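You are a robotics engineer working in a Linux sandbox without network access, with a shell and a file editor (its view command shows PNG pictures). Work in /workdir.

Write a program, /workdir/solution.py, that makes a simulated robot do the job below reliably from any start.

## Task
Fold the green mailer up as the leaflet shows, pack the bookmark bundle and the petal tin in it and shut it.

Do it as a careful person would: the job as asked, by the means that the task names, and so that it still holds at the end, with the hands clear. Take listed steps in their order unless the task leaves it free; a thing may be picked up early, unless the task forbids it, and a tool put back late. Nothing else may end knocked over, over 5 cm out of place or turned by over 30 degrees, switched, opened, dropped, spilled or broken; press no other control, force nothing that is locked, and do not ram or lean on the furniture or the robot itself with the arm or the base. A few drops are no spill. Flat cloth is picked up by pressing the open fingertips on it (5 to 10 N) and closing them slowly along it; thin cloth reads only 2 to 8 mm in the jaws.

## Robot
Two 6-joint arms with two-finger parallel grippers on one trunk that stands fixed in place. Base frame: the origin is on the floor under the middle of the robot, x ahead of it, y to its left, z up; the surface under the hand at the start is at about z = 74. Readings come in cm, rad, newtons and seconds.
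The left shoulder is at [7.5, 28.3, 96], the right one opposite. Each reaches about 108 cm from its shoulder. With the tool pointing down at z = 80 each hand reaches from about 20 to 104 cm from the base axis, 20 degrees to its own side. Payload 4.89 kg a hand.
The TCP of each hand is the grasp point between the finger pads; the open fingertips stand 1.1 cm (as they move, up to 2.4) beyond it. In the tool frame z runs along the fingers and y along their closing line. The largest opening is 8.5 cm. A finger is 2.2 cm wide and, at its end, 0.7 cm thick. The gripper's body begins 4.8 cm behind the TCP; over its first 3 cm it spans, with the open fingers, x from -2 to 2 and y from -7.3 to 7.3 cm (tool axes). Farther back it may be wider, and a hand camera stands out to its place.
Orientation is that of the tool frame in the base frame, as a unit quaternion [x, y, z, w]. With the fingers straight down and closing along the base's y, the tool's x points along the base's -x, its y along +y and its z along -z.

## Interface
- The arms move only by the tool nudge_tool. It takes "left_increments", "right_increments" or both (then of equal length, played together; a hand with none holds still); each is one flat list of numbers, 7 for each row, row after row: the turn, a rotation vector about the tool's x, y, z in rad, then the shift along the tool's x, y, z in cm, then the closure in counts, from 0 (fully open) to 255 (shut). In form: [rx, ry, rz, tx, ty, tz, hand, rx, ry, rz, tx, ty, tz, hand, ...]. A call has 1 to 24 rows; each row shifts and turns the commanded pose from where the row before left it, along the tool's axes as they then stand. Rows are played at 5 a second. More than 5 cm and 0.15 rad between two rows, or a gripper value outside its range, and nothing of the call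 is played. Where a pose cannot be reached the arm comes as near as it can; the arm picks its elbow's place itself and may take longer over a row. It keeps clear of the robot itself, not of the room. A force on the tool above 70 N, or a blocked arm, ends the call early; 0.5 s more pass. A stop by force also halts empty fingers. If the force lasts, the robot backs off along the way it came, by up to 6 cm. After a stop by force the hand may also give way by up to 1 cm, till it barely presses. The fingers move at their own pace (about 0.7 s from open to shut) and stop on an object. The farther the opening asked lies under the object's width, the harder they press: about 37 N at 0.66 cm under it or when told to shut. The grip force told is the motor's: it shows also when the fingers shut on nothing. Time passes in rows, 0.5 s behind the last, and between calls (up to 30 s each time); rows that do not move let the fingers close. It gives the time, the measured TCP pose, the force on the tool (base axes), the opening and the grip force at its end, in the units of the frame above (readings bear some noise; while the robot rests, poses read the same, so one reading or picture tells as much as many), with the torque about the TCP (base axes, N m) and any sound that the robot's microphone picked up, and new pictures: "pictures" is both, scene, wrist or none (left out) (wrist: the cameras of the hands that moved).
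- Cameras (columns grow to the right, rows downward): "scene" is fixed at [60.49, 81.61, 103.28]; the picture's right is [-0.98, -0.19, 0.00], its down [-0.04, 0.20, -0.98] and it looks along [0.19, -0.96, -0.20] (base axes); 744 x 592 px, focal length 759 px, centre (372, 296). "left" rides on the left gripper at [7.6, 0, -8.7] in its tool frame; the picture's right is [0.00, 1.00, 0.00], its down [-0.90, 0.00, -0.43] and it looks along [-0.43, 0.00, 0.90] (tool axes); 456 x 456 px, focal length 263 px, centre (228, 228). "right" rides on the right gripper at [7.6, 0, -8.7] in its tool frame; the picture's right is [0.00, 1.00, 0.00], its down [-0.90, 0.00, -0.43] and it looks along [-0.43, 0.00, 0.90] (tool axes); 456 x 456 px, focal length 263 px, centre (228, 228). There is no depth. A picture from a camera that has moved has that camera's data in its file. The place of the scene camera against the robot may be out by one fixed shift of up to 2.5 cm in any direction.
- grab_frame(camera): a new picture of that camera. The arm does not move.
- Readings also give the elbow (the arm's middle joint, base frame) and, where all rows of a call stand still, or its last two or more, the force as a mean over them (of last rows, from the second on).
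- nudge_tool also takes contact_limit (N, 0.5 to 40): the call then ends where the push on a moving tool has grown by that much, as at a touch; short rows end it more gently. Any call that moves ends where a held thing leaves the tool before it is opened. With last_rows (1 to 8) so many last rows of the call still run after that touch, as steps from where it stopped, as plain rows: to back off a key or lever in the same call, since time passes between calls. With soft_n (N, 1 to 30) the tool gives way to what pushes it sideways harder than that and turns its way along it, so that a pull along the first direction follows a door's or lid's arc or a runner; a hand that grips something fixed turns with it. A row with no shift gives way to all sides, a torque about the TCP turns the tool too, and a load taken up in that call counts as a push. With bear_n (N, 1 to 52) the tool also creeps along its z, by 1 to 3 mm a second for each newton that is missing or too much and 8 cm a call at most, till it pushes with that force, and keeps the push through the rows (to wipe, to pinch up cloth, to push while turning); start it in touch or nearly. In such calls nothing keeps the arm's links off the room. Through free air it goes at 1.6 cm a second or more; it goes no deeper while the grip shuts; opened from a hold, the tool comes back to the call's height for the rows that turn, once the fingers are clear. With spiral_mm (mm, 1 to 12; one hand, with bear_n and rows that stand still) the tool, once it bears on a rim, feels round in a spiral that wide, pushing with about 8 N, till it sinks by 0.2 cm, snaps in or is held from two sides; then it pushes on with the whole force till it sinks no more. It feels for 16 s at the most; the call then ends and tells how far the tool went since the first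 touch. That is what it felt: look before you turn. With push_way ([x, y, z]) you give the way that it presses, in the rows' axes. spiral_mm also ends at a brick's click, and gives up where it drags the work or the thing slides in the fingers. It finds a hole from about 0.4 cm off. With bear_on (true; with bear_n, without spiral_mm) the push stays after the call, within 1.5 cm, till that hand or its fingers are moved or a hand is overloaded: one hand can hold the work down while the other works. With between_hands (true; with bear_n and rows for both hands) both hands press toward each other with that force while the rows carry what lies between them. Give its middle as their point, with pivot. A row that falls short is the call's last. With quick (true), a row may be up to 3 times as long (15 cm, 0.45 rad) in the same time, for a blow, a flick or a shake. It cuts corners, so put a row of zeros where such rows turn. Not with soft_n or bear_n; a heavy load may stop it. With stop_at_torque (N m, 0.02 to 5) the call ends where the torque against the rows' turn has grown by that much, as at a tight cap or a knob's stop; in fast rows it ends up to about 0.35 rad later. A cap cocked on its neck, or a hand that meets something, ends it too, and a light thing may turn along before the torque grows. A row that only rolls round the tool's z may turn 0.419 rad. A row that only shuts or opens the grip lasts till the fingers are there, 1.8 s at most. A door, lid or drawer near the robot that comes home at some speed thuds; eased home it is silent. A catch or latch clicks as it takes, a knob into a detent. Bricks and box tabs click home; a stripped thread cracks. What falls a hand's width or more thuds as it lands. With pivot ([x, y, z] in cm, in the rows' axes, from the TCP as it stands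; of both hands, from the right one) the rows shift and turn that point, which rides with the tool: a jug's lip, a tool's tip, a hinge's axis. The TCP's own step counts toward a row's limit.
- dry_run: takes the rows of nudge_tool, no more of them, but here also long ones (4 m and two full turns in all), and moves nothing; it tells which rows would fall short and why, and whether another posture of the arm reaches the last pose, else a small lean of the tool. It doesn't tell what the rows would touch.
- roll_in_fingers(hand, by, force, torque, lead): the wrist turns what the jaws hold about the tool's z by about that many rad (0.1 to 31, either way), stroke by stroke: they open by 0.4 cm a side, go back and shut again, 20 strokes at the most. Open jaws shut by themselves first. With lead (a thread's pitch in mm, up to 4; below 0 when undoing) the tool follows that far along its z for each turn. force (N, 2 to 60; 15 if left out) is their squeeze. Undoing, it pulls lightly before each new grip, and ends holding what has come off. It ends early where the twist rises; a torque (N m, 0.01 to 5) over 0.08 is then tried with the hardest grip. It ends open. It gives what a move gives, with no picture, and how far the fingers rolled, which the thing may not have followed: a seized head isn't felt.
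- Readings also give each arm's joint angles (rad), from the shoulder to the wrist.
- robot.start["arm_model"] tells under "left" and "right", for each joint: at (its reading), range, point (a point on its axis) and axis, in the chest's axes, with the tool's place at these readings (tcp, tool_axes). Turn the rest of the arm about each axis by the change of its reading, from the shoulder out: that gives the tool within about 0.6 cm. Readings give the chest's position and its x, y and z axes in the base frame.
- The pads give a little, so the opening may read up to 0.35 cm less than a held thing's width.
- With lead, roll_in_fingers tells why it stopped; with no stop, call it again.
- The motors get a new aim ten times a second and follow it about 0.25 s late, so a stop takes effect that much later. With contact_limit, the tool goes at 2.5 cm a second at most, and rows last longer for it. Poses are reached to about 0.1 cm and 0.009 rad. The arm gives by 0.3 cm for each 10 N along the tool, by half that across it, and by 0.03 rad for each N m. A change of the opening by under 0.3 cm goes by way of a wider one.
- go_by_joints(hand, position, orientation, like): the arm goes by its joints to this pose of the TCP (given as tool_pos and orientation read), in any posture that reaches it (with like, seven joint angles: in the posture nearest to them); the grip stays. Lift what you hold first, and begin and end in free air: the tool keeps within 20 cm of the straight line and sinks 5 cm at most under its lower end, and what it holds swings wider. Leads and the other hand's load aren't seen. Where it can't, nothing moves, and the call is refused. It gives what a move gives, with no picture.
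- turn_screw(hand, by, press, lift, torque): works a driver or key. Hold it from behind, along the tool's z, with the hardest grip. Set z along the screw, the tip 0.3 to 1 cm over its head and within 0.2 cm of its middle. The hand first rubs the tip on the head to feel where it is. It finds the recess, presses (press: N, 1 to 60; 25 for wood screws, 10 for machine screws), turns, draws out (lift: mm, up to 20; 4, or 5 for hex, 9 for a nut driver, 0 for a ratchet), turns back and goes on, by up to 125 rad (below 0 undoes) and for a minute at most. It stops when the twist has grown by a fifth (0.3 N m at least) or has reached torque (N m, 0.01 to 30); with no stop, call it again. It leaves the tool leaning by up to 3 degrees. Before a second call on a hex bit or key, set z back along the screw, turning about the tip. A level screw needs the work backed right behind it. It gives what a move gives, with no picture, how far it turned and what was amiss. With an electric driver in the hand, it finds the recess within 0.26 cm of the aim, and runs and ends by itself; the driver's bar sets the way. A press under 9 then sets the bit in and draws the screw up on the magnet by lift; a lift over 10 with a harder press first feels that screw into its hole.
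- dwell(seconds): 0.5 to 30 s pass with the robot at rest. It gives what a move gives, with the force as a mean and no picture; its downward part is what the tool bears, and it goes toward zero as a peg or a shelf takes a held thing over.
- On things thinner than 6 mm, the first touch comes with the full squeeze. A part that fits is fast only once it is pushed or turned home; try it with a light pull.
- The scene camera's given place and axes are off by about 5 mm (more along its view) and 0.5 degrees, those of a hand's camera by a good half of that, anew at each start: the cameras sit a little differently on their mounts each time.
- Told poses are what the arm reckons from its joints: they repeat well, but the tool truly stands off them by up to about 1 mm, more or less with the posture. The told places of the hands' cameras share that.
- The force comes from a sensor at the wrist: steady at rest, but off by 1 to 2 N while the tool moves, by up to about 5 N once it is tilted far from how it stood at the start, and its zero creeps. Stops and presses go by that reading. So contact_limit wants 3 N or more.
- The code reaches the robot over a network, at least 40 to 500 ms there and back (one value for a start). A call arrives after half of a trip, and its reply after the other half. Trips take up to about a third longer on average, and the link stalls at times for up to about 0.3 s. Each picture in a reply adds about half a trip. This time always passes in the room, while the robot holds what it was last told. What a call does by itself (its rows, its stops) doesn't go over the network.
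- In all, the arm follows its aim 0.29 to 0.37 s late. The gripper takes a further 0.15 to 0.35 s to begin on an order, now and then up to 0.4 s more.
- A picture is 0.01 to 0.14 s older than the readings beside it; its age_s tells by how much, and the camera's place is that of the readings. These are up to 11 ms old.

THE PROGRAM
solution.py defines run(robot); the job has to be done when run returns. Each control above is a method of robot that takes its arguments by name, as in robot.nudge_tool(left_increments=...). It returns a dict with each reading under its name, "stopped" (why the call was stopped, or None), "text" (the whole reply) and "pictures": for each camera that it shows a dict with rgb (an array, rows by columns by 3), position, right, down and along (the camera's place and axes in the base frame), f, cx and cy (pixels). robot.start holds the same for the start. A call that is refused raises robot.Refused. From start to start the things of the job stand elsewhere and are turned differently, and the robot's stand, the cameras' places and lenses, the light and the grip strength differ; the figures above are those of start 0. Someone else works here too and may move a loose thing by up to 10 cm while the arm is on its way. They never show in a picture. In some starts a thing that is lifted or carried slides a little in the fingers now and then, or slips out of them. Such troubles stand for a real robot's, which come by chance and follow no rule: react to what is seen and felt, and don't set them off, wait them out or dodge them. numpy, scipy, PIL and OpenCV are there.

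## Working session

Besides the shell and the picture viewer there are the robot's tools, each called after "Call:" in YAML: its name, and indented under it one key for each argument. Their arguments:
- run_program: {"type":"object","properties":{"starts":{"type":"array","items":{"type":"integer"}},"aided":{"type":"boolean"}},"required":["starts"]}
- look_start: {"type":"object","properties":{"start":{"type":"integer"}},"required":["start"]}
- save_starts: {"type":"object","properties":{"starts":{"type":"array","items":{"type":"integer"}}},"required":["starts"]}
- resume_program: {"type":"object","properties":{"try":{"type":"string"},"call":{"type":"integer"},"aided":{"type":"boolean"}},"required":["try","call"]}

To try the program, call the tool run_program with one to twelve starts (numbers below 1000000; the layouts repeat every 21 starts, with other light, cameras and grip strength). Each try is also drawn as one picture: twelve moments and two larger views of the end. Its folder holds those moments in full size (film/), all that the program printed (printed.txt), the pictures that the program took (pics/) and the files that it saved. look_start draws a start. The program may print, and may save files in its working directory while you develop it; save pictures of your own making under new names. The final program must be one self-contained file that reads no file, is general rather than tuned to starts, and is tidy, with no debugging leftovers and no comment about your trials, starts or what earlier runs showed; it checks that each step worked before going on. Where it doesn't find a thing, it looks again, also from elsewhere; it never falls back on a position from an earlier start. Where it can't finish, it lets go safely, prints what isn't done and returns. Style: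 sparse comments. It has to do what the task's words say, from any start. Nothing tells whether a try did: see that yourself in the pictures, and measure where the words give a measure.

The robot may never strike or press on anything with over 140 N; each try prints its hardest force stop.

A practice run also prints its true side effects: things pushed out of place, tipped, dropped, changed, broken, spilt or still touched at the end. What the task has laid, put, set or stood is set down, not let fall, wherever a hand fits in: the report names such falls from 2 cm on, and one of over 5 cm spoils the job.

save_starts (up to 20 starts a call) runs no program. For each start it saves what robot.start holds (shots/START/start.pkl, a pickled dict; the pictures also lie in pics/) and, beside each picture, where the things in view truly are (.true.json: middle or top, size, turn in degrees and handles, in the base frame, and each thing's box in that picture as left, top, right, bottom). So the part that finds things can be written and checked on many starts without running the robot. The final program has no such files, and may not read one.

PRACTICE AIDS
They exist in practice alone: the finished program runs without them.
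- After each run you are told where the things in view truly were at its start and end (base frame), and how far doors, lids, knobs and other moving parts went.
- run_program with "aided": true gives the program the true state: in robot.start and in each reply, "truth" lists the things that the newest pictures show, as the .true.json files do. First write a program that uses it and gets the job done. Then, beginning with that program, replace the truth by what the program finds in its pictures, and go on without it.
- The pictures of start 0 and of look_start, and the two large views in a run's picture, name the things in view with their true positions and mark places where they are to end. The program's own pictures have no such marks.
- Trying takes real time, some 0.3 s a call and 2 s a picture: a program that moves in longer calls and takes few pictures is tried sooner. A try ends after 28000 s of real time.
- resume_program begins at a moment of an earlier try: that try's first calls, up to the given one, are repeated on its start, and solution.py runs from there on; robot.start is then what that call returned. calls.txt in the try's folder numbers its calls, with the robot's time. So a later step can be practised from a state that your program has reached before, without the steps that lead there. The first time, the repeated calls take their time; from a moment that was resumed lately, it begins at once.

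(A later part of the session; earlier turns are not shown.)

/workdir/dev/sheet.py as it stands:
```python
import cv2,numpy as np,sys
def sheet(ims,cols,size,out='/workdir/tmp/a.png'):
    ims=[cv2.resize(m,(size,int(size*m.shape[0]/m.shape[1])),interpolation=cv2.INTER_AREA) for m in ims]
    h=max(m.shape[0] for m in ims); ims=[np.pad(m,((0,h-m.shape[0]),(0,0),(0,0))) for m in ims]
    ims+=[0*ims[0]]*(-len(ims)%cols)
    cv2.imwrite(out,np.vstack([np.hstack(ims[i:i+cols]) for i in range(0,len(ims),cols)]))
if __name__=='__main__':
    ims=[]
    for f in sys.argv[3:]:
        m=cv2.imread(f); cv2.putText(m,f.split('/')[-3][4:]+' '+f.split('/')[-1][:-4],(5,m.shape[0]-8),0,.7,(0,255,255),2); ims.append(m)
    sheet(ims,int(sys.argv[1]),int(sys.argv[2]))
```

```bash
cd /workdir; cat dev/p/moves.py; cat dev/p/core.py
```

```text
FRONT_HINGE, BACK_HINGE, LID_HINGE = vec(0, -5.65, HALF), vec(0, 5.65, HALF), vec(0, 5.95, 5.94)
LID_LENGTH, SPRUNG_LID = 10.92, 52
HUB = vec(0, 4.7, 0)


def sweep(pose_at, start, end, step=8.0):
    return [pose_at(a) for a in np.linspace(start, end, int(abs(end - start) / step) + 2)]


def notch(x, y, slope=0.0):
    """An inner corner of the blank's outline, and the outward normals of its two edges."""
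    return vec(x, y, 0), np.array([np.sign(x) * X, unit(vec(np.sign(x) * slope, np.sign(y), 0)), UP])


def cages(sense):
    """Pairs of opposite notches in which two fingers can turn the blank in that sense."""
    pairs = [(notch(14.2 * sense, -5.77), notch(-14.2 * sense, 5.77))]
    pairs += [(notch(14.2 * s, -5.77), notch(-8.25 * s, 21.72, 0.36)) for s in (1, -1)]
    return pairs + [pair[::-1] for pair in pairs]


def in_notch(side, place, corner, normals, leaning, clear=0.15):
    """Shut fingers that stand on the table in a notch: upright, or leaning toward their shoulder."""
    home = azimuth(shoulder(side) - place.point(corner))
    R = attitude(home, 30 * leaning, home)
    size = np.abs(normals @ turn(UP, home - place.yaw)) @ vec(0.35 if leaning else 1.1, 0.55, 0)
    spot = place.point(corner + np.linalg.solve(normals, size + vec(clear, clear, 0)))
    return Pose(spot + leaning * (0.17 * way(home) - 1.1 * R[:, 0]), R)


# The poses below are the right hand's, in the mailer's frame. The left hand's are their mirror images.

def on_panel(hinge, out, up, angle, r, R):
    """Fingertips behind a panel that has swung from out toward up, r from its hinge."""
    along, push = out * cos(angle) + up * sin(angle), up * cos(angle) - out * sin(angle)
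    return touching(hinge + r * along - HALF * push, push, R)


def base_press():
    return touching(vec(0, 2.5, 2 * HALF), -UP, attitude(0, 30, 30))


def front_push(angle):
    R = attitude(-90, ramp(angle, (0, 140), (45, 20)), -90)
    return on_panel(FRONT_HINGE + 3 * X, -Y, UP, angle, ramp(angle, (0, 140), (5.2, 4.0)), R)


def tow_grip(angle, gap):
    return Pose(FRONT_HINGE + 1.5 * UP, attitude(180), gap).turned(turn(X, 90 - angle), FRONT_HINGE)


def front_grip(angle, gap):
    return Pose(FRONT_HINGE + vec(4.3, 0, 2.0), attitude(0, 25, 0), gap).turned(turn(X, 90 - angle), FRONT_HINGE)


def rolling_press(lean):
    spot = vec(0, -2.4, 2 * HALF)
    return Pose(spot + Y, attitude(-90)).turned(turn(X, lean), spot)


def back_push(angle):
    R = attitude(90, ramp(angle, (10, 50, 90, 138), (45, 65, 50, 30)), 90)
    return on_panel(BACK_HINGE, Y, UP, angle, ramp(angle, (55, 105), (21.0, 8.5)), R)


def back_ear_push(angle):
    wall = ramp(angle, (0, 40, 100, 160), (72, 77, 72, 59))
    R = attitude(0, ramp(angle, (40, 160), (42, 20)), ramp(angle, (0, 50, 160), (12, 0, -70)))
    hinge = BACK_HINGE + 9 * X + ramp(angle, (-35, 0), (2.3, 1.5)) * vec(0, cos(wall), sin(wall))
    return on_panel(hinge, X, vec(0, -sin(wall), cos(wall)), angle, 3.5, R)


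def front_ear_push(angle, wall=82):
    hinge = FRONT_HINGE + vec(9, -2 * cos(wall), 2 * sin(wall))
    return on_panel(hinge, X, vec(0, sin(wall), cos(wall)), angle, 3.3, attitude(-90, 90 - wall, -90))


def ear_grip(gap):
    return Pose(vec(9.08, 0.95, 0.82), attitude(-90, 28, -90), gap)


def brace(angle, roll):
    """The open hand lies on its side with one finger behind the back wall and the other over the base."""
    R = turn(X, -roll) @ attitude(180, 77, 0)
    corner = R @ vec(-1.1, FULL / 2, reach_of_fingers(FULL))
    return Pose(vec(7.9, 5.82, 3.3) - corner, R, FULL).turned(turn(X, angle - 87), BACK_HINGE)


def flap_push(angle):
    R = turn(X, ramp(angle, (20, 70), (0, 9))) @ attitude(-90, 45, 0)
    return on_panel(vec(9.32, -0.5, HALF), X, UP, angle, 11.0, R)


def roll_push(angle):
    """The inner finger rolls the inner wall over the ears while the outer one stays behind the outer wall."""
    top, lean = min(0.8 * angle, 90), ramp(angle, (45, 90, 135, 170), (45, 25, 10, 0))
    R = attitude(-90, lean, 0)
    along, push = vec(-sin(angle), 0, cos(angle)), vec(-cos(angle), 0, -sin(angle))
    across = vec(cos(lean), 0, -sin(lean))
    lead = max(0, *(-(thick * across + back * R[:, 2]) @ push for thick, back in ((0.6, 0.05), (1.2, 0.7))))
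    edge = vec(9.32 - 0.67 * sin(top), -0.5, 5.96 + 0.67 * cos(top)) + 4.4 * along - (HALF + lead) * push
    gap = max(0.0, (9.47 + ramp(angle, (135, 180), (0.3, 0)) - edge[0]) / cos(lean))
    return Pose(edge + across * gap / 2 - R[:, 2] * reach_of_fingers(gap), turn(X, 9) @ R, gap)


def top_press():
    return touching(vec(8.8, -0.5, 6.11), -UP, roll_push(180).R)


def wall_grip(gap):
    return Pose(vec(8.98, -2.5, 2.2), attitude(-90, 18, -90), gap)


def wall_press():
    R = attitude(0, 15, 0)
    return Pose(vec(9.47, -2.5, 6.15) + 0.5 * R[:, 0], R)


def lid_axes(angle):
    return vec(0, -sin(angle), cos(angle)), vec(0, -cos(angle), -sin(angle))


LID_END = LID_HINGE + LID_LENGTH * lid_axes(-3)[0]


def wing_push(angle):
    along, inward = lid_axes(-3)
    R = attitude(-90, 25, ramp(angle, (0, 60, 170), (15, 0, -80)))
    return on_panel(LID_HINGE + 8.2 * X + 5.8 * along, X, inward, angle, 3.7, R)


def tuck_grip(angle, gap=0.0):
    return Pose(LID_END + X + 2 * UP, attitude(0, 20, 0), gap).turned(turn(X, angle - 3), LID_END)


def tuck_at(lid):
    return ramp(lid, (0, 55, 66, 74, 90), (105, 108, 108, 100, 90))


def lid_push(lid, gap=4.1):
    """One finger leads the lid down while the other keeps the tuck bent in."""
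    tuck, lean = tuck_at(lid), ramp(lid, (20, 55, 63, 74, 90), (0, 22, 22, 10, 0))
    down, behind = lid_axes(lid + tuck)
    drop = (HALF * cos(tuck) - HALF + gap * cos(lid - lean)) / sin(tuck)
    front = LID_HINGE + 2 * X + LID_LENGTH * lid_axes(lid)[0] + drop * down - HALF * behind
    R = attitude(0, lean, -90)
    return Pose(front + vec(0, cos(lean), sin(lean)) * gap / 2 - R[:, 2] * reach_of_fingers(gap), R, gap)


def tuck_push(angle, lid):
    """The front finger bends the tuck in till the hand stands ready to lead the lid down."""
    end, crease = lid_push(lid), LID_HINGE + LID_LENGTH * lid_axes(lid)[0]
    tip = end.p + end.R[:, 1] * (end.gap / 2 + 0.3)
    return end.moved(crease + turn(X, angle - tuck_at(lid)) @ (tip - crease) - tip)


def astride(tuck):
    """One fingertip rests on the half-shut lid and the other on its tuck."""
    along, inward = lid_axes(SPRUNG_LID)
    crease = LID_HINGE + 2 * X + LID_LENGTH * along
    front = crease + ramp(tuck, (60, 108), (4.3, 3.45)) * lid_axes(SPRUNG_LID + tuck)[0]
    span = crease - 3 * along - HALF * inward - front
    R, gap = attitude(0, azimuth(span[1:]), -90), np.linalg.norm(span)
    return Pose(front + span / 2 - R[:, 2] * reach_of_fingers(gap), R, gap)


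def tuck_rebend():
    """Bends the tuck in once more, on a lid that has sprung back half way."""
    return [astride(30).moved(vec(0, 3, 5)), astride(30), *sweep(astride, 30, tuck_at(SPRUNG_LID), 6)]


def lid_press():
    return touching(vec(0, -3.8, 6.1), -UP, attitude(0))
"""Folds the green mailer, packs it and shuts it. Lengths are in cm, angles in degrees."""
import itertools
import re

import cv2
import numpy as np
from scipy import ndimage
from scipy.spatial.transform import Rotation

TABLE = 74.0
TIP = 2.4
FULL = 8.53
STIFFNESS = 20.0
RIGHT, LEFT = 1, -1
NAME = {RIGHT: "right", LEFT: "left"}
X, Y, UP = np.eye(3)
HALF = 0.15
GREEN, PINK = 0.06, 0.12


class Trouble(Exception):
    pass


class Setback(Trouble):
    pass


def vec(*values):
    return np.array(values, float)


def unit(v):
    return v / np.linalg.norm(v)


def cos(degrees):
    return np.cos(np.radians(degrees))


def sin(degrees):
    return np.sin(np.radians(degrees))


def wrap(degrees):
    return (degrees + 180) % 360 - 180


def ramp(x, xs, ys):
    return float(np.interp(x, xs, ys))


def way(azimuth):
    return np.stack([cos(azimuth), sin(azimuth), 0 * azimuth], axis=-1)


def azimuth(v):
    return np.degrees(np.arctan2(v[1], v[0]))


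def turn(axis, degrees):
    return Rotation.from_rotvec(np.asarray(axis, float) * np.radians(degrees)).as_matrix()


def attitude(camera, lean=0.0, toward=0.0):
    """Fingers down, the hand's camera on the given side, the wrist leaning toward an azimuth."""
    return turn(way(toward + 90), lean) @ turn(UP, camera) @ np.diag([1.0, -1.0, -1.0])


def reach_of_fingers(gap):
    """How far the fingertips stand behind their place when shut."""
    return np.sqrt(5.715 ** 2 - (gap / 2 - 0.55) ** 2) - 5.69


class Pose:
    """Where the ends of the shut fingers are, the tool's axes, and the opening."""

    def __init__(self, p, R, gap=0.0):
        self.p, self.R, self.gap = np.asarray(p, float), R, gap

    @property
    def tcp(self):
        return self.p - TIP * self.R[:, 2]

    @property
    def wrist(self):
        return self.p - 26.6 * self.R[:, 2]

    def moved(self, shift):
        return Pose(self.p + shift, self.R, self.gap)

    def raised(self, height):
        return self.moved(UP * height)

    def backed(self, length):
        return self.moved(-length * self.R[:, 2])

    def opened(self, gap):
        return Pose(self.p, self.R, gap)

    def turned(self, R, about):
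        return Pose(about + R @ (self.p - about), R @ self.R, self.gap)


def touching(point, push, R, gap=0.0):
    """The pose in which the fingertips, pushing along push, just touch a face at point."""
    n = R.T @ unit(push)
    ahead = reach_of_fingers(gap)
    corners = [vec(x, y * (gap / 2 + thick), ahead - back)
               for x in (-1, 1) for y in (-1, 1) for thick, back in ((0.6, 0.05), (1.2, 0.7))]
    lead = max(c @ n for c in corners)
    return Pose(point - lead * unit(push), R, gap)


def shoulder(side):
    return vec(6, -42 * side, 96)


def nearer_hand(point):
    return min(NAME, key=lambda side: np.linalg.norm(point - shoulder(side)))


def homeward(side, point):
    """The azimuth from a point to where that hand has most room."""
    return azimuth(vec(40, -20 * side, 0) - point)


def spare_reach(side, pose):
    return 89 - np.linalg.norm(pose.wrist - shoulder(side))


def viewpoint(target, bearing, lean, distance, gap=0.0):
    """The pose in which the hand's camera sees the target from that side and distance."""
    R = attitude(bearing, lean, bearing)
    return Pose(target - R @ (distance * vec(-0.12, 0, 1) + vec(7.6, 0, -8.7 - TIP)), R, gap)


class Place:
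    """A frame on the table. The mailer's has x to its right side and y to its lid."""

    def __init__(self, x, y, yaw):
        self.o, self.yaw, self.M = vec(x, y, TABLE), yaw, turn(UP, yaw)

    def point(self, p):
        return self.o + np.asarray(p, float) @ self.M.T

    def local(self, p):
        return (p - self.o) @ self.M

    def pose(self, pose, side):
        """A pose of this frame in the base frame; mirrored for the left side."""
        mirror = np.diag([side, 1.0, 1.0])
        return Pose(self.point(mirror @ pose.p), self.M @ mirror @ pose.R @ np.diag([1.0, side, 1.0]), pose.gap)

    def toward(self, goal, about=np.zeros(3)):
        """The places on the way to goal, turning about a point of this frame."""
        start, shift, swing = self.point(about), goal.point(about) - self.point(about), wrap(goal.yaw - self.yaw)
        places = []
        for t in np.linspace(0, 1, int(max(np.linalg.norm(shift) / 2, abs(swing) / 5)) + 2):
            yaw = self.yaw + t * swing
            places.append(Place(*(start + t * shift - turn(UP, yaw) @ about)[:2], yaw))
        return places


class Arms:
    def __init__(self, robot):
        self.robot, self.now, self.clicks, self.left_over = robot, robot.start, 0, {}
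        self.aim = {side: self.measured(side, FULL) for side in NAME}

    def read(self, side, what):
        return np.array(self.now[f"{NAME[side]}_{what}"], float)

    def measured(self, side, gap=None):
        R = Rotation.from_quat(self.read(side, "orientation")).as_matrix()
        return Pose(self.read(side, "tool_pos") + TIP * R[:, 2], R, self.gap(side) if gap is None else gap)

    def gap(self, side):
        return float(self.read(side, "finger_gap"))

    def force(self, side):
        return self.read(side, "wrist_force")

    @staticmethod
    def lean_and_heading(side, pose):
        """The heading is counted so that the wrist's last joint never has to pass its stop."""
        up = -pose.R[:, 2]
        axis = np.cross(UP, up)
        lean = axis / max(np.linalg.norm(axis), 1e-9) * np.arccos(np.clip(up[2], -1, 1))
        heading = azimuth(Rotation.from_rotvec(-lean).apply(pose.R[:, 0]))
        out = pose.wrist - shoulder(side)
        middle = azimuth(out) - side * np.degrees(np.arcsin(13.3 / max(np.hypot(*out[:2]), 20))) + 180
        return lean, middle + wrap(heading - middle)

    def steps(self, side, path, stride, swing):
        out, a = [], self.aim[side]
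        for b in path:
            (lean_a, head_a), (lean_b, head_b) = self.lean_and_heading(side, a), self.lean_and_heading(side, b)
            if abs(wrap(head_b - head_a)) < 20:
                head_b = head_a + wrap(head_b - head_a)
            leaning, turning = np.linalg.norm(lean_b - lean_a), np.radians(abs(head_b - head_a))
            coupling = max(np.linalg.norm(lean_a), np.linalg.norm(lean_b))
            angle = np.sqrt(leaning ** 2 + turning ** 2 + coupling * leaning * turning)
            n = max(1, int(np.ceil(max(np.linalg.norm(b.p - a.p) / stride, angle / swing) - 1e-6)))
            for t in np.arange(1, n + 1) / n:
                R = Rotation.from_rotvec(lean_a + t * (lean_b - lean_a)).as_matrix()
                out.append(Pose(a.p + t * (b.p - a.p), R @ attitude(head_a + t * (head_b - head_a)), b.gap))
            a = b
        return out

    def rows(self, side, steps):
        out, a = [], self.aim[side]
        for b in steps:
            out += [*Rotation.from_matrix(a.R.T @ b.R).as_rotvec(), *(a.R.T @ (b.tcp - a.tcp)),
                    round(255 * np.clip(1 - b.gap / FULL, 0, 1))]
            a = b
        return [float(v) for v in out]

    def play(self, paths, speed=18.0, swing=0.12, **options):
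        """Moves the hands along their paths together. Gives why it was stopped, if it was."""
        plan = {side: self.steps(side, path, speed / 5, swing) for side, path in paths.items()}
        n = max(map(len, plan.values()))
        plan = {side: steps + steps[-1:] * (n - len(steps)) for side, steps in plan.items()}
        for i in range(0, n, 24):
            part = {side: steps[i:i + 24] for side, steps in plan.items()}
            rows = {f"{NAME[side]}_increments": self.rows(side, steps) for side, steps in part.items()}
            self.now = self.robot.nudge_tool(**rows, **options)
            self.clicks += self.now["text"].count("click")
            why = self.now["stopped"] or "out of reach" in self.now["text"] and "out of reach"
            if why:
                row = min(i + int(next(iter(re.findall(r"row (\d+)", why)), 1)), n)
                self.left_over = {side: plan[side][row - 1:] if side in plan else [self.aim[side]] for side in NAME}
                self.aim = {side: self.measured(side, path[0].gap) for side, path in self.left_over.items()}
                return why
            self.aim.update({side: steps[-1] for side, steps in part.items()})
        return None

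    def move(self, paths, **options):
        """Like play, where nothing should stop the hands. It goes on where card springs out of the fingers."""
        for _ in range(4):
            why, paths = self.play(paths, **options), self.left_over
            if not why:
                return
            if "left the tool" not in why:
                break
        raise Setback(why)
```

```bash
cd /workdir; cat dev/p/model.py; cat dev/p/dev.py; sed -n 296,308p dev/p/job.py
```

```text
def both_halves(half):
    return half + [(-x, y) for x, y in reversed(half)]


def cut_out():
    """Each panel of the blank: its parent, the way it sticks out, its outline from hinge to hinge."""
    panels = {
        "base": (None, None, both_halves([(9.32, -5.65), (9.32, 5.65)])),
        "front": ("base", -Y, both_halves([(9.02, -5.65), (9.02, -11.45)])),
        "back": ("base", Y, both_halves([(9.02, 5.65), (9.02, 11.45)])),
        "lid": ("back", Y, both_halves([(8.25, 11.45), (8.25, 22.37)])),
        "tuck": ("lid", Y, both_halves([(7.7, 22.37), (7.7, 25.3), (7.45, 26.4), (6.7, 27.2), (5.6, 27.5)])),
    }
    ear = [(9.02, 5.95), (13.75, 5.95), (14.2, 6.5), (14.2, 9.6), (11.75, 11.03), (9.02, 11.24)]
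    one_side = {
        "front ear": ("front", [(x, -y) for x, y in ear]),
        "back ear": ("back", ear),
        "wing": ("lid", [(8.25, 11.6), (10.05, 12.4), (11.7, 14.1), (13.07, 16.3), (13.07, 20), (8.25, 21.72)]),
        "outer": ("base", [(9.32, -5.65), (15.13, -5.77), (15.13, 5.77), (9.32, 5.65)]),
        "top": ("outer", [(15.13, -5.45), (15.8, -5.4), (15.8, 5.4), (15.13, 5.45)]),
        "inner": ("top", [(15.8, -5.32), (21.38, -5.05), (21.38, 5.05), (15.8, 5.32)]),
    }
    for side in NAME:
        for name, (parent, outline) in one_side.items():
            parent = (parent, side) if parent in one_side else parent
            panels[name, side] = (parent, side * X, [(side * x, y) for x, y in outline])
    return panels


class Panel:
    def __init__(self, parent, out, outline):
        self.parent, self.out = parent, out
        self.corners = np.array([(x, y, HALF) for x, y in outline])
        self.sides = np.roll(self.corners, -1, axis=0) - self.corners
        normals = np.cross(self.sides, UP) / np.linalg.norm(self.sides, axis=1, keepdims=True)
        self.normals = normals * np.sign((self.corners[0] - self.corners.mean(axis=0)) @ normals[0])

    def outside(self, points):
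        """How far points of the flat blank lie outside this panel."""
        return (points @ self.normals.T - (self.corners * self.normals).sum(axis=1)).max(axis=-1)

    def rim(self, spacing=0.4):
        counts = (np.linalg.norm(self.sides, axis=1) / spacing).astype(int)
        points = [corner + side * (k + 0.5) / n for corner, side, n in zip(self.corners, self.sides, counts)
                  for k in range(n)]
        return np.array(points), np.repeat(self.normals, counts, axis=0)


PANELS = {name: Panel(*spec) for name, spec in cut_out().items()}


def all_rims():
    """Points on the panels' rims: their panel, place and outward normal, and whose crease they lie on, if any."""
    rims = []
    for i, (name, panel) in enumerate(PANELS.items()):
        points, normals = panel.rim()
        crease = np.full(len(points), -1)
        for j, (other, neighbour) in enumerate(PANELS.items()):
            if other == panel.parent or neighbour.parent == name:
                crease[neighbour.outside(points + 0.02 * normals) < 0] = max(i, j)
        rims.append((np.full(len(points), i), points, normals, crease))
    return [np.concatenate(column) for column in zip(*rims)]


RIM_PANEL, RIM, RIM_NORMAL, RIM_CREASE = all_rims()


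def carried(frames, panel, points):
    """Points of the flat blank, each carried along by its panel."""
    R, t = (np.array(column)[panel] for column in zip(*frames.values()))
    return np.einsum("nij,nj->ni", R, points) + t


class Mailer(Place):
    """The mailer's place and the angles of its creases."""

    def __init__(self, x, y, yaw, folds=None):
        super().__init__(x, y, yaw)
        self.folds = {**dict.fromkeys(PANELS, 0.0), **(folds or {})}

    def stepped(self, steps):
        x, y = self.o[:2] + [steps.get(axis, 0) for axis in "xy"]
        folds = {name: angle + steps.get(name, 0) for name, angle in self.folds.items()}
        return Mailer(x, y, self.yaw + steps.get("yaw", 0), folds)

    def folded(self, folds):
        return Mailer(*self.o[:2], self.yaw, self.folds | folds)

    def moved_to(self, place):
        return Mailer(*place.o[:2], place.yaw, self.folds)

    def frames(self):
        """For each panel, the turn and shift that take the flat blank's points to the base frame."""
        frames = {"base": (self.M, self.o)}
        for name, panel in list(PANELS.items())[1:]:
            R, t = frames[panel.parent]
            fold = turn(np.cross(panel.out, UP), self.folds[name])
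            frames[name] = R @ fold, t + R @ (panel.corners[0] - fold @ panel.corners[0])
        return frames


def hidden(frames, eye, points, beyond=False):
    """Whether some panel lies between the eye and each point, or anywhere along that ray."""
    blocked = np.zeros(len(points), bool)
    for name, (R, t) in frames.items():
        start, rays = (eye - t) @ R, (points - eye) @ R
        depth = (HALF - start[2]) / (rays[:, 2] + 1e-9)
        near = beyond or depth < 1 - 0.1 / np.linalg.norm(rays, axis=1)
        blocked |= near & (depth > 0) & (PANELS[name].outside(start + depth[:, None] * rays) < 0.1)
    return blocked


class View:
    """The part of a hand's picture that its fingers leave free. mount corrects the camera's turn and place."""

    def __init__(self, picture, mount):
        self.rgb = np.asarray(picture["rgb"], np.float32)[:int(picture["cy"] + 0.08 * picture["f"])]
        self.told = np.array([picture[key] for key in ("right", "down", "along")], float)
        self.position, self.f = np.array(picture["position"], float), picture["f"]
        self.centre, self.mount = vec(picture["cx"], picture["cy"]) - 0.5, mount
        red, green, blue = cv2.split(cv2.GaussianBlur(self.rgb, (0, 0), 0.6))
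        self.green = (green - red) / (green + red + 20)
        ratios = (red / (green + 1))[self.green > 2 * GREEN]
        self.foreign = red - green * (np.median(ratios) if ratios.size else 0.7)
        self.apart = self.foreign / (0.17 * green + 8)
        self.pink = (np.minimum(red - green, 2 * (blue - green) + 50)) / (red + green + 20)
        self.white, self.light = np.log(blue + 10), np.log(red + green + 20)

    @property
    def eye(self):
        return self.position + self.mount[3:] @ self.told

    @property
    def axes(self):
        return Rotation.from_rotvec(self.mount[:3]).as_matrix() @ self.told

    def pixels(self, points):
        local = (points - self.eye) @ self.axes.T
        return self.centre + self.f * local[..., :2] / np.maximum(local[..., 2:], 1e-3)

    def on_level(self, pixel, z):
        ray = np.append((pixel - self.centre) / self.f, 1) @ self.axes
        return self.eye + ray * (z - self.eye[2]) / min(ray[2], -1e-3)

    def holds(self, pixels, margin=2):
        return ((pixels > margin) & (pixels < vec(*self.green.shape[::-1]) - 1 - margin)).all(axis=-1)

    @staticmethod
    def sample(image, pixels):
        return ndimage.map_coordinates(image, [pixels[..., 1], pixels[..., 0]], order=1, mode="nearest")

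    def at(self, image, points):
        """The image's values at points of the room, NaN where they are out of view."""
        pixels = self.pixels(points)
        return np.where(self.holds(pixels), self.sample(image, pixels), np.nan)


class Outline:
    """The points where the green of a mailer should end in a view: at its silhouette and beside its cut edges."""

    def __init__(self, mailer, view):
        def blocked(points, beyond=False):
            return hidden(frames, view.eye, carried(frames, RIM_PANEL, points), beyond)

        self.view, frames = view, mailer.frames()
        sight = np.array([(view.eye - t) @ R for R, t in frames.values()])[RIM_PANEL] - RIM
        distance = np.linalg.norm(sight, axis=1)
        face, bend = np.sign(sight[:, 2:]), np.array(list(mailer.folds.values()))[RIM_CREASE] * (RIM_CREASE >= 0)
        cut = (RIM_CREASE < 0) & (2 * HALF * (sight * RIM_NORMAL).sum(axis=1) * view.f > distance ** 2)
        corner = RIM + face * HALF * (UP - np.tan(np.radians(np.minimum(bend, 100)) / 2)[:, None] * RIM_NORMAL)
        free = ~cut & (np.abs(sight[:, 2]) > 0.15 * distance) & ((RIM_CREASE < 0) | (face[:, 0] < 0) & (bend > 30))
        free &= ~blocked(corner - 0.15 * RIM_NORMAL) & ~blocked(corner + 0.5 * RIM_NORMAL, True)
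        cut &= ~blocked(RIM + 0.15 * RIM_NORMAL)
        kinds = [(free, corner, RIM_NORMAL)]
        kinds += [(cut & blocked(RIM + 3 * HALF * up, True), RIM + HALF * up, 0 * RIM - up) for up in (UP, -UP)]
        keep, points, outward = (np.concatenate(column) for column in zip(*kinds))
        panel, tangent = np.tile(RIM_PANEL, 3), np.tile(np.cross(RIM_NORMAL, UP), (3, 1))
        keep &= view.holds(view.pixels(carried(frames, panel, points)))
        self.panel, self.points = panel[keep], points[keep]
        self.at = self.pixels(frames)
        along, away = (self.pixels(frames, 0.05 * step[keep]) - self.at for step in (tangent, outward))
        across = along[:, ::-1] * vec(1, -1) / np.linalg.norm(along, axis=1, keepdims=True)
        self.across = across * np.sign((across * away).sum(axis=1, keepdims=True))
        self.scale = view.f / np.tile(distance, 3)[keep]

    def pixels(self, frames, step=0.0):
        return self.view.pixels(carried(frames, self.panel, self.points + step))

    def shift(self, frames):
        return ((self.pixels(frames) - self.at) * self.across).sum(axis=1)

    def edges(self, window):
        """How many pixels farther out the green does end, NaN where it doesn't within window cm."""
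        if not len(self.at):
            return np.zeros(0)
        limit = np.maximum(window * self.scale, 1.5)[:, None]
        steps = np.arange(-np.ceil(limit.max()) - 2, np.ceil(limit.max()) + 2.1, 0.5)
        pixels = self.at[:, None] + steps[:, None] * self.across[:, None]
        foreign, apart = self.view.sample(self.view.foreign, pixels), self.view.sample(self.view.apart, pixels)
        rise, steps = foreign[:, 6:-2] - foreign[:, 2:-6], steps[4:-4]
        ends = (apart[:, :-8] < 1) & (apart[:, 5:-3].clip(min=apart[:, 8:]) > 0.8) & (np.abs(steps) <= limit)
        ends &= (rise > 5) & (rise >= np.roll(rise, 1, axis=1)) & (rise >= np.roll(rise, -1, axis=1))
        best = (ends * np.minimum(rise, 30) / (1 + (steps / limit) ** 2)).argmax(axis=1).clip(1, len(steps) - 2)
        before, peak, after = (rise[np.arange(len(best)), best + k] for k in (-1, 0, 1))
        between = np.clip(0.25 * (after - before) / np.maximum(2 * peak - before - after, 1e-3), -0.25, 0.25)
        return np.where(ends.any(axis=1), steps[best] + between, np.nan)


def fit(mailer, views, spread, mounts=(), windows=(1.2, 0.8, 0.5, 0.3, 0.2, 0.15)):
    """Adjusts the values named in spread, each known about that well, and the given camera mounts."""
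    mount_spread = [0.005] * 3 + [0.25] * 3
    sigma = np.array([*spread.values()] + mount_spread * len(mounts))
    moved = np.concatenate([np.zeros(len(spread)), *mounts])
    for window in windows:
        outlines, frames = [Outline(mailer, view) for view in views], mailer.frames()
        found = np.concatenate([outline.edges(window) for outline in outlines])
        scale = np.concatenate([outline.scale for outline in outlines])
        slopes = []
        for name in spread:
            nudged = mailer.stepped({name: 1e-3}).frames()
            slopes.append(np.concatenate([outline.shift(nudged) for outline in outlines]) / 1e-3)
        for mount in mounts:
            for k in range(6):
                mount[k] += 1e-5
                slopes.append(np.concatenate([outline.shift(frames) for outline in outlines]) / 1e-5)
                mount[k] -= 1e-5
        seen = ~np.isnan(found)
        J, found, step = np.array(slopes).T[seen], found[seen], np.zeros(len(sigma))
        noise = np.maximum(0.4 * window * scale[seen], 0.5)
        for _ in range(5):
            weight = 1 / (noise ** 2 + (found - J @ step) ** 2) ** 2 * noise ** 2 / 4
            step = np.linalg.solve(J.T * weight @ J + np.diag(sigma ** -2.0), J.T * weight @ found - moved / sigma ** 2)
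        moved += step
        mailer = mailer.stepped(dict(zip(spread, step)))
        for mount, change in zip(mounts, step[len(spread):].reshape(-1, 6)):
            mount += change
    return mailer


def agreement(mailer, views, names=PANELS, window=0.2):
    """How many outline points of these panels the views confirm, and how many they should show."""
    chosen = [i for i, name in enumerate(PANELS) if name in names]
    outlines = [Outline(mailer, view) for view in views]
    met = np.concatenate([~np.isnan(outline.edges(window))[np.isin(outline.panel, chosen)] for outline in outlines])
    return met.sum(), len(met)


import builtins, json, sys, time, traceback
np.set_printoptions(precision=2, suppress=True, linewidth=220)
_log = open('log.txt', 'w')
def print(*a): builtins.print(*a, file=_log, flush=True)
def truth(r): return {t['name'].replace('green mailer ', '').replace('green ', ''): t for t in r.get('truth', [])}
TN = {'front': 'front wall', 'back': 'back wall', 'lid': 'lid', 'tuck': 'tuck'}
for _s in NAME:
    for _a, _b in (('front ear', 'front ear'), ('back ear', 'back ear'), ('wing', 'lid wing'), ('outer', 'outer wall'), ('top', 'wall top'), ('inner', 'inner wall')): TN[_a, _s] = NAME[_s] + ' ' + _b
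def ab(n): return n[0].upper() if isinstance(n, str) else ('R' if n[1] > 0 else 'L') + ''.join(w[0] for w in n[0].split())
def true_folds(T):
    out = {}
    for k, n in TN.items():
        t = T.get(n) or (next((v for m, v in T.items() if 'tuck' in m), None) if k == 'tuck' else None)
        if t and 'now' in t: out[k] = t['now']
    m = T.get('mailer')
    if m and 'back' not in out and m['tilt'] < 3:
        seen = [k for k in ('lid', ('back ear', 1), ('back ear', -1), ('wing', 1), ('wing', -1)) if TN[k] in T and (k == 'lid' or k[0] != 'wing' or 'lid' in out)]
        def miss(B):
            fr = Mailer(*m['centre'][:2], m['yaw'], out | {'back': B}).frames()
            return sum(np.sum((fr[k][0] @ (PANELS[k].corners.min(0) + PANELS[k].corners.max(0)) / 2 + fr[k][1] - T[TN[k]]['centre']) ** 2) for k in seen)
        if seen and any(T[TN[k]]['centre'][2] > 75 for k in seen): out['back'] = min(np.arange(40, 100, 1.), key=miss)
    return out
def angles(T):
    m = T.get('mailer'); s = ''
    if m: s = 'M %.1f %.1f %.1f %d t%s | ' % (m['centre'][0], m['centre'][1], m['centre'][2] - 74.1, m['yaw'], m['tilt'])
    return s + ' '.join('%s=%.0f' % (ab(k), a) for k, a in true_folds(T).items() if abs(a) >= 2.5 and not (k[0] in ('outer', 'top', 'inner', 'front ear', 'back ear', 'wing') and abs(a - 90) < 3))
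class Spy:
    def __init__(s, robot, n=0): s.r = robot; s.n = n; s.start = robot.start; s.Refused = robot.Refused; s.T = truth(robot.start); s.shots = []
    def __getattr__(s, k):
        f = getattr(s.r, k)
        def g(**kw):
            s.n += 1; r = f(**kw)
            odd = [l for l in r['text'].split('\n') if l and not l.startswith(('left_', 'right_', 'chest', 'time_s', 'left joints', 'right joints')) and 'commanded pose now lies' not in l and not l.startswith('stops so far')]
            if odd and k not in ('grab_frame', 'dry_run'): print('  #%d NOTE' % s.n, ' / '.join(odd).replace('; the commanded pose is now the measured one', '')[:200])
            if k == 'grab_frame': s.T.update(truth(r)); s.shots.append((s.n, kw['camera']))
            else: s.T = {}
            return r
        return g
def enc(v):
    if isinstance(v, np.ndarray): return {'@': 'arr', 'v': v.tolist()}
    if isinstance(v, np.generic): return v.item()
    if isinstance(v, dict): return {'@': 'dict', 'v': [[enc(a), enc(b)] for a, b in v.items()]}
    if isinstance(v, tuple): return {'@': 'tuple', 'v': [enc(a) for a in v]}
    if isinstance(v, list): return [enc(a) for a in v]
    if isinstance(v, (Place, Pose, Thing)): return {'@': type(v).__name__, 'v': enc(v.__dict__)}
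    return v
def dec(v):
    if isinstance(v, list): return [dec(a) for a in v]
    if not isinstance(v, dict): return v
    k, v = v['@'], v['v']
    if k == 'arr': return np.array(v)
    if k == 'dict': return {dec(a): dec(b) for a, b in v}
    if k == 'tuple': return tuple(dec(v))
    o = object.__new__(globals()[k]); o.__dict__.update(dec(v)); return o
OPT = dict(trace=(), snap=(), fix=False, until=99)
class DevJob(Job):
    def say(s, *a): print('#%d %.0fs' % (s.arms.robot.n, s.arms.now['time_s']), *a)
    def where(s):
        f = sys._getframe(2)
        while f.f_code.co_name in ('work', 'do', 'press', '<dictcomp>', '<listcomp>', 'grab_front', 'drop_front', 'look', 'grab_wall', 'drop_wall', '<lambda>'): f = f.f_back
        return f.f_code.co_name, f.f_lineno - f.f_code.co_firstlineno
    def snap(s):
        r = s.arms.robot; return angles(truth(r.grab_frame(camera='scene')))
    def work(s, paths, **o):
        name, line = s.where()
        try: Job.work(s, paths, **o)
        finally:
            if name in OPT['trace'] or name in OPT['snap']:
                a = s.arms; t = ' '.join('%s%s F%s%s' % (NAME[h][0], '*' * (h in paths), np.round(s.box.M.T @ a.force(h)).astype(int), ' g%.2f' % a.gap(h) if a.gap(h) > .01 else '') for h in NAME)
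                s.say(name, line, t, s.snap() if name in OPT['snap'] else '')
    def compare(s, tag):
        T = s.arms.robot.T; m = T.get('mailer'); b = s.box
        if not m: return s.say(tag, 'est %.1f %.1f %.0f' % (*b.o[:2], b.yaw), ' '.join('%s=%.0f' % (ab(k), a) for k, a in b.folds.items() if abs(a) > 4))
        e = b.M.T @ (b.o - m['centre']); F = true_folds(T); dy = wrap(b.yaw - m['yaw'])
        s.say(tag, angles(T), '| err %.2f %.2f %.1f' % (e[0], e[1], dy), ' '.join('%s%+.0f' % (ab(k), b.folds[k] - a) for k, a in F.items() if abs(b.folds[k] - a) > 2.5))
        if OPT['fix']:
            if np.hypot(*e[:2]) > .25 or abs(dy) > 1.6: s.box = b.moved_to(Place(*m['centre'][:2], m['yaw'])); s.say('FIXED')
            s.box = s.box.folded(F)
    def look(s, *a, **k):
        name, line = s.where(); n = len(s.arms.robot.shots); before = s.box
        try: return Job.look(s, *a, **k)
        finally:
            json.dump(enc(dict(before=before, args=list(a), after=s.box, shots=s.arms.robot.shots[n:], mounts=s.mounts, truth=s.arms.robot.T, name=name)), open('look_%03d.json' % s.arms.robot.n, 'w'))
            s.compare('look ' + name)
    def let_go(s):
        e = sys.exc_info()[1]; s.say('SETBACK', e, '<'.join('%s:%d' % (f.f_code.co_name, n - f.f_code.co_firstlineno) for f, n in list(traceback.walk_tb(e.__traceback__))[::-1] if f.f_code.co_name not in ('move', 'work', 'do', '<lambda>', 'insist')) if e else '', 'g %.2f %.2f' % (s.arms.gap(1), s.arms.gap(-1))); Job.let_go(s)
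    def draw_near(s, *a): s.say('draw_near', *a[1:]); Job.draw_near(s, *a)
    def look_at_blank(s): Job.look_at_blank(s); f, OPT['fix'] = OPT['fix'], False; s.compare('blank'); OPT['fix'] = f
    def slide_blank(s):
        Job.slide_blank(s); b = s.box; s.say('cage', *[(b.local(a.p)[:2].round(), int(a.R[2, 2] > -.9)) for a in s.arms.aim.values()], 'to', b.o[:2], round(b.yaw))
    def calibrate(s):
        if OPT.get('nocal'): return
        T = s.arms.robot.T; Job.calibrate(s); s.arms.robot.T = T; s.compare('calibrated')
    def spot(s, thing, *a):
        r = Job.spot(s, thing, *a); t = s.arms.robot.T.get(thing.name); p = thing.place
        s.say('spot', thing.name[-6:], p.o[:2], '%.0f' % p.yaw, 'err %s %.0f' % (p.o[:2] - t['centre'][:2], 0 if thing.round else wrap(p.yaw - t['yaw'])) if t else '')
        return r
def run(robot):
    ck = globals().get('CK'); job = DevJob(Spy(robot, ck['n'] if ck else 0)); first = 0
    if ck:
        d = dec(ck['state']); job.arms.aim = d.pop('aim'); job.arms.clicks = d.pop('clicks', 0); job.__dict__.update(d); first = ck['step']
    steps = job.steps()
    try:
        for i in range(first, min(len(steps), OPT['until'])):
            steps[i][1](); job.say('DONE', i, steps[i][0][:24], 'cpu %.0f' % time.process_time())
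            json.dump(dict(n=job.arms.robot.n, step=i + 1, state=enc({**{k: v for k, v in job.__dict__.items() if k != 'arms'}, 'aim': job.arms.aim, 'clicks': job.arms.clicks})), open('ck_%d.json' % (i + 1), 'w'))
    except Exception as e:
        job.say('TROUBLE', repr(e), ' < '.join('%s:%d' % (f.name, f.lineno) for f in traceback.extract_tb(e.__traceback__)[::-1]))
        if len(route) < 2:
            raise Trouble("the mailer is out of reach")
        self.travel({side: path[0] for side, path in paths(route[:1], 8, clear=1.2).items()})
        free = {side: self.arms.force(side)[2] for side in NAME}
        self.arms.move(paths(route[:1], 1, clear=1.2), speed=10)
        self.arms.move(paths(route[:1], clear=1.2), speed=2)
        for side in NAME:
            depth[side] += np.clip((3 + free[side] - self.arms.force(side)[2]) / STIFFNESS, -0.08, 0.12)
        self.arms.move(paths(route[:1] * 2 + route), speed=8)
        self.arms.move(paths(route[-1:], 4, clear=1.2), speed=10)
        self.box = self.box.moved_to(route[-1])

    def lies_at(self, goal, across, deep, degrees):
```

```bash
cd /workdir; cat dev/p/find.py; ls runs | tail -30; cat tmp/q2.py; cat dev/calls.py
```

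```text
def grid(xs, ys, z):
    return np.stack(np.meshgrid(xs, ys, [z], indexing="ij"), axis=-1)[:, :, 0]


def off_blank(points):
    """How far points of the mailer's frame lie outside the flat blank."""
    return np.min([panel.outside(points) for panel in PANELS.values()], axis=0)


def green_map(views, z):
    """Cells of 1 cm on the table's level: 1 where the views show green, -1 where not, 0 where none shows it."""
    cells = grid(np.arange(10, 140), np.arange(-110, 110), z)
    votes = sum(np.nan_to_num(np.sign(view.at(view.green, cells) - GREEN)) for view in views)
    return cells, np.sign(votes).astype(np.float32)


def find_blank(views):
    cells, green = green_map(views, TABLE + 2 * HALF)
    around = grid(np.arange(-31, 32), np.arange(-31, 32), 0)
    found = []
    for yaw in range(0, 360, 6):
        off = off_blank(around @ turn(UP, yaw))
        shape = np.select([off < 0.1, off < 3], [1.0, -1.0]).astype(np.float32)
        likeness = cv2.filter2D(green, -1, shape, borderType=cv2.BORDER_CONSTANT) / np.abs(shape).sum()
        found.append((likeness.max(), *cells.reshape(-1, 3)[likeness.argmax(), :2], yaw))
    likeness, x, y, yaw = max(found)
    if likeness < 0.45:
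        return None
    return fit(Mailer(x, y, wrap(yaw)), views, dict(x=3, y=3, yaw=10), windows=(2, 1.2, 0.8, 0.5, 0.4))


def find_table_edge(views, blank):
    """The table's near edge, as a place whose y points into the table."""
    def brightening(inward, offset):
        foot = way(inward)[..., None, :] * offset[..., None, None] + TABLE * UP
        points = foot + way(inward - 90)[..., None, :] * along[:, None]
        step = 0.7 * way(inward)[..., None, :]
        seen = []
        for view in views:
            outer, inner, deeper = (view.at(view.light, points + k * step) for k in (-1, 1, 4))
            rise = inner - outer - np.maximum(deeper - inner, 0)
            seen.append(np.where(view.at(view.green, points + step) < GREEN, rise, np.nan))
        return np.nan_to_num(np.fmax.reduce(np.clip(seen, -0.1, 0.5)))

    along, inward, offset = np.arange(-100.0, 100, 4), 0, 55
    for turns, shifts in ((np.arange(-64, 65, 1.0), np.arange(-35, 35, 1.0)), (np.arange(-1, 1, 0.1),) * 2):
        inward, offset = np.meshgrid(inward + turns, offset + shifts)
        score = brightening(inward, offset).sum(axis=-1)
        score[(way(inward) * blank.o).sum(axis=-1) < offset] = 0
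        best = score >= 0.98 * score.max()
        inward, offset = np.median(inward[best]), np.median(offset[best])
    return Place(*(offset * way(inward))[:2], inward - 90) if score.max() > 2 else None


def find_table_end(views, edge, blank, side):
    """Where along its edge the light table top ends on that side of the blank, or else passes out of view."""
    xs = edge.local(blank.o)[0] + side * np.arange(120.0)
    inner, outer = (edge.point(grid(xs + k * side, np.arange(2, 32), 0)) for k in (-0.8, 0.8))
    falls = [(view.at(view.light, inner) - view.at(view.light, outer)) * (view.at(view.green, outer) < GREEN)
             for view in views]
    score = np.nansum(np.clip(falls, -0.1, 0.25), axis=2).max(axis=0)
    in_view = np.isfinite(falls).mean(axis=2).max(axis=0) > 0.6
    return xs[score.argmax()] if score.max() > 2.2 else xs[in_view.argmin() - 1]


class Thing:
    """Something to pack: white on top, with a pink flower that far from its middle."""

    def __init__(self, name, length, width, height, flower):
        self.name, self.length, self.width, self.height, self.flower = name, length, width, height, flower
        self.round = length == width
        if self.round:
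            self.normals = way(np.arange(0, 360, 12.0))
            self.rim = self.normals * (width / 2 - 0.2)
        else:
            beside_band = [x for x in np.arange(-6, 6.1, 0.8) if abs(x) > 1.5]
            sides = [(x * X + s * width / 2 * Y, s * Y) for s in (-1, 1) for x in beside_band]
            ends = [(s * length / 2 * X + y * Y, s * X) for s in (-1, 1) for y in np.arange(-1.75, 1.8, 0.5)]
            self.rim, self.normals = map(np.array, zip(*sides, *ends))
        self.place = None

    def likeness(self, view, centres, yaw, widths):
        rims = [(self.rim + s * widths[:, None, None] * self.normals) @ turn(UP, yaw).T for s in (-1, 1)]
        inner, outer = (view.at(view.white, centres[:, None, None] + rim) for rim in rims)
        return np.nan_to_num(np.clip(inner - outer, -0.1, 0.25)).mean(axis=(1, 2)) / 0.25

    def match(self, view, flower):
        """The likeliest place of this thing round a flower, and its likeness from 0 to 1."""
        def best_of(candidates, span, widths):
            shifts = grid(np.linspace(-span, span, 11), np.linspace(-span, span, 11), 0).reshape(-1, 3)
            scores = [(self.likeness(view, centre + shifts, yaw, widths), centre, yaw) for centre, yaw in candidates]
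            score, centre, yaw = max(scores, key=lambda entry: entry[0].max())
            return score.max(), centre + shifts[score.argmax()], yaw

        yaws = [0] if self.round else np.arange(0, 360, 5.0)
        _, centre, yaw = best_of([(flower - self.flower * way(yaw), yaw) for yaw in yaws], 1.5, vec(0.5))
        yaws = [0] if self.round else yaw + np.arange(-4, 4.1)
        return best_of([(centre, yaw) for yaw in yaws], 0.5, vec(0.15, 0.3, 0.5))


def flowers(view, z, count=4):
    """The pinkest spots of a view, as points at height z."""
    pink, pixels = view.pink.copy(), np.indices(view.pink.shape)[::-1].transpose(1, 2, 0)
    for _ in range(count):
        peak = pixels.reshape(-1, 2)[pink.argmax()]
        off = np.linalg.norm(pixels - peak, axis=-1) * np.linalg.norm(view.on_level(peak, z) - view.eye) / view.f
        if pink.max() > PINK:
            yield view.on_level(pixels[(off < 2.5) & (pink >= 0.7 * pink.max())].mean(axis=0), z)
        pink[off < 3.5] = 0


def find_thing(thing, views, z=TABLE):
    """Where the thing lies on a surface at height z, or None."""
    found = [thing.match(view, flower) for view in views for flower in flowers(view, z + thing.height)]
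    score, centre, yaw = max(found, key=lambda match: match[0], default=(0, None, None))
    return Place(*centre[:2], yaw) if score > 0.75 else None


def relocate(mailer, views, step):
    """The mailer, folded as it is, where it best covers the green within twelve steps of its place."""
    frames, shifts = mailer.frames(), step * grid(np.arange(-12, 13), np.arange(-12, 13), 0).reshape(-1, 1, 3)
    inside, outside = (carried(frames, RIM_PANEL, RIM + k * RIM_NORMAL)[::4] for k in (-0.3 - step / 2, 0.6 + step / 2))
    probes = [(view, inside, 1) for view in views]
    probes += [(view, outside[~hidden(frames, view.eye, outside, True)], -1) for view in views]
    found = []
    for swing in step * np.arange(-30, 31, 5):
        likeness = 0
        for view, points, sign in probes:
            green = view.at(view.green, (points - mailer.o) @ turn(UP, swing).T + mailer.o + shifts)
            likeness += sign * np.nan_to_num(np.sign(green - GREEN)).sum(axis=1) / max(len(points), 1)
        found.append((likeness.max(), *shifts[likeness.argmax(), 0, :2], swing))
    _, x, y, swing = max(found)
    return mailer.stepped(dict(x=x, y=y, yaw=swing))


def confirmed(mailer, views, names=PANELS, share=0.55):
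    met, due = agreement(mailer, views, names)
    return met >= share * due


def merit(mailer, views, window=0.2):
    met, due = agreement(mailer, views, window=window)
    return met - 0.3 * due


def likeliest(mailers, views, window=0.2):
    return max(mailers, key=lambda mailer: merit(mailer, views, window))


def measure(mailer, views, loose, fast=()):
    """The mailer as the views show it. The creases in loose have just been worked, those in fast are locked."""
    def fitted(guess, loose, windows):
        rough = dict(x=1, y=1, yaw=4) | {name: 8.0 for name in loose if name not in fast}
        return fit(fit(guess, views, rough, windows=windows), views, spread | rough, windows=(0.4, 0.3, 0.2, 0.15))

    spread = {name: 2.0 for name in list(PANELS)[1:] if name not in fast}
    moved = relocate(relocate(mailer, views, 1.0), views, 0.2)
    best = likeliest([fitted(mailer, loose, (1.2, 0.8, 0.5)), fitted(moved, loose, (0.5,))], views)
    for name in spread:
        if not confirmed(best, views, [name]):
            angles = [*range(-10, 121, 6), *best.folds[name] + np.arange(-9, 10, 2)]
            guess = likeliest([best.folded({name: angle}) for angle in angles], views, 0.3)
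            if merit(guess, views, 0.3) > merit(best, views, 0.3) + 4:
                best = likeliest([best, fitted(guess, [name], (0.3,))], views)
    return best


def stands_out(mailer, views):
    """Whether green is seen above the mailer, where nothing of it should be."""
    above = mailer.point(grid(np.arange(-7, 8), np.arange(-6, 7), 13)).reshape(-1, 3)
    green = [view.at(view.green, above[~hidden(mailer.frames(), view.eye, above, True)]) > GREEN for view in views]
    return np.concatenate(green).sum() > 30
061_start131
061_start133
061_start134
061_start139
062_start210
062_start211
062_start212
062_start213
062_start215
062_start217
062_start219
062_start222
062_start226
062_start230
063_start213
063_start226
063_start45
064_start213
065_start235
065_start237
065_start239
065_start241
065_start242
065_start244
065_start245
065_start246
065_start247
065_start248
065_start249
065_start250
import sys, json, glob; sys.path.insert(0,'/workdir')
from solution import *
from PIL import Image
def pic(f):
    d=json.load(open(f[:-4]+'.json')); d['rgb']=np.array(Image.open(f).convert('RGB')); return d
for run in sys.argv[1:]:
    fs=[f for f in sorted(glob.glob(run+'/pics/*.png')) if '/000_' not in f][:8]
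    out=[]
    for n in (2,4,6,8):
        views=[View(pic(f),np.zeros(6)) for f in fs[:n]]
        box=find_blank(views); edge=find_table_edge(views,box)
        out.append('%.0f %.0f/%.0f'%(edge.yaw,*[find_table_end(views,edge,box,s) for s in (LEFT,RIGHT)]))
    print(run,out,[f.split('/')[-1][:3] for f in fs])
import sys,glob
for run in sys.argv[2:]:
    L=[l.split() for l in open(f'/workdir/runs/{run}/calls.txt') if l[0].isdigit()]
    t=0;out=[]
    for l in L:
        d=float(l[1])-t;t=float(l[1])
        if int(l[0])>=int(sys.argv[1]): out.append('[%s]'%l[0] if l[3]=='grab_frame' else '%.1f'%d)
    print(run,' '.join(out)); print(' '.join(f.split('/')[-1][:5] for f in sorted(glob.glob(f'/workdir/runs/{run}/pics/*.png'))[-22:]))
```

```bash
cd /workdir; ls runs/065_start239 runs/065_start239/film; python3 dev/calls.py 160 065_start239; ls runs/065_start239/pics/*.png | tr '\n' ' ' | sed 's#runs/065_start239/pics/##g'; cd runs/065_start239/pics; python3 /workdir/dev/sheet.py 2 456 248*.png 249*.png 270*.png 271*.png
```

```text
runs/065_start239:
calls.txt
film
film.png
pics
printed.txt
solution.py

runs/065_start239/film:
00_0s.png
01_25s.png
02_63s.png
03_92s.png
04_120s.png
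05_160s.png
06_238s.png
07_294s.png
08_365s.png
09_453s.png
10_640s.png
11_734s.png
065_start239 2.9 2.1 2.0 1.1 1.6 3.5 5.6 1.5 1.4 1.9 2.0 1.8 1.9 1.8 1.5 1.3 1.8 2.5 2.6 2.7 [180] [181] 9.7 2.9 [184] 2.6 2.3 2.4 5.2 4.5 2.3 1.3 2.6 [193] [194] 8.5 3.3 [197] 1.7 2.3 2.2 5.1 3.7 2.6 1.3 2.6 [206] [207] 6.8 2.9 2.9 4.0 5.5 1.9 3.4 1.8 2.9 2.5 3.0 5.5 2.0 3.5 4.3 2.8 2.1 2.6 [226] [227] 8.2 3.1 2.9 3.7 5.6 1.9 3.2 1.7 3.0 2.5 2.9 5.6 2.0 3.1 4.3 2.8 2.1 2.6 [246] [247] 14.4 2.9 2.7 3.7 5.5 2.0 3.2 1.7 2.9 2.6 2.9 5.6 1.9 3.1 4.4 2.7 2.2 2.6 [266] [267] 9.2
110_l 127_r 128_l 144_r 145_l 169_r 194_r 195_l 220_r 221_l 225_l 234_r 235_l 239_r 248_r 249_l 270_r 271_l 292_r 293_l 314_r 315_l
000_left.png 000_right.png 000_scene.png 002_right.png 003_left.png 007_left.png 019_left.png 022_right.png 023_left.png 034_right.png 035_left.png 039_right.png 041_right.png 044_right.png 048_left.png 050_left.png 053_left.png 068_right.png 069_left.png 080_right.png 081_left.png 097_right.png 098_left.png 109_right.png 110_left.png 127_right.png 128_left.png 144_right.png 145_left.png 169_right.png 194_right.png 195_left.png 220_right.png 221_left.png 225_left.png 234_right.png 235_left.png 239_right.png 248_right.png 249_left.png 270_right.png 271_left.png 292_right.png 293_left.png 314_right.png 315_left.png Traceback (most recent call last):
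  File "/workdir/dev/sheet.py", line 10, in <module>
    m=cv2.imread(f); cv2.putText(m,f.split('/')[-3][4:]+' '+f.split('/')[-1][:-4],(5,m.shape[0]-8),0,.7,(0,255,255),2); ims.append(m)
                                   ~~~~~~~~~~~~^^^^
IndexError: list index out of range
```

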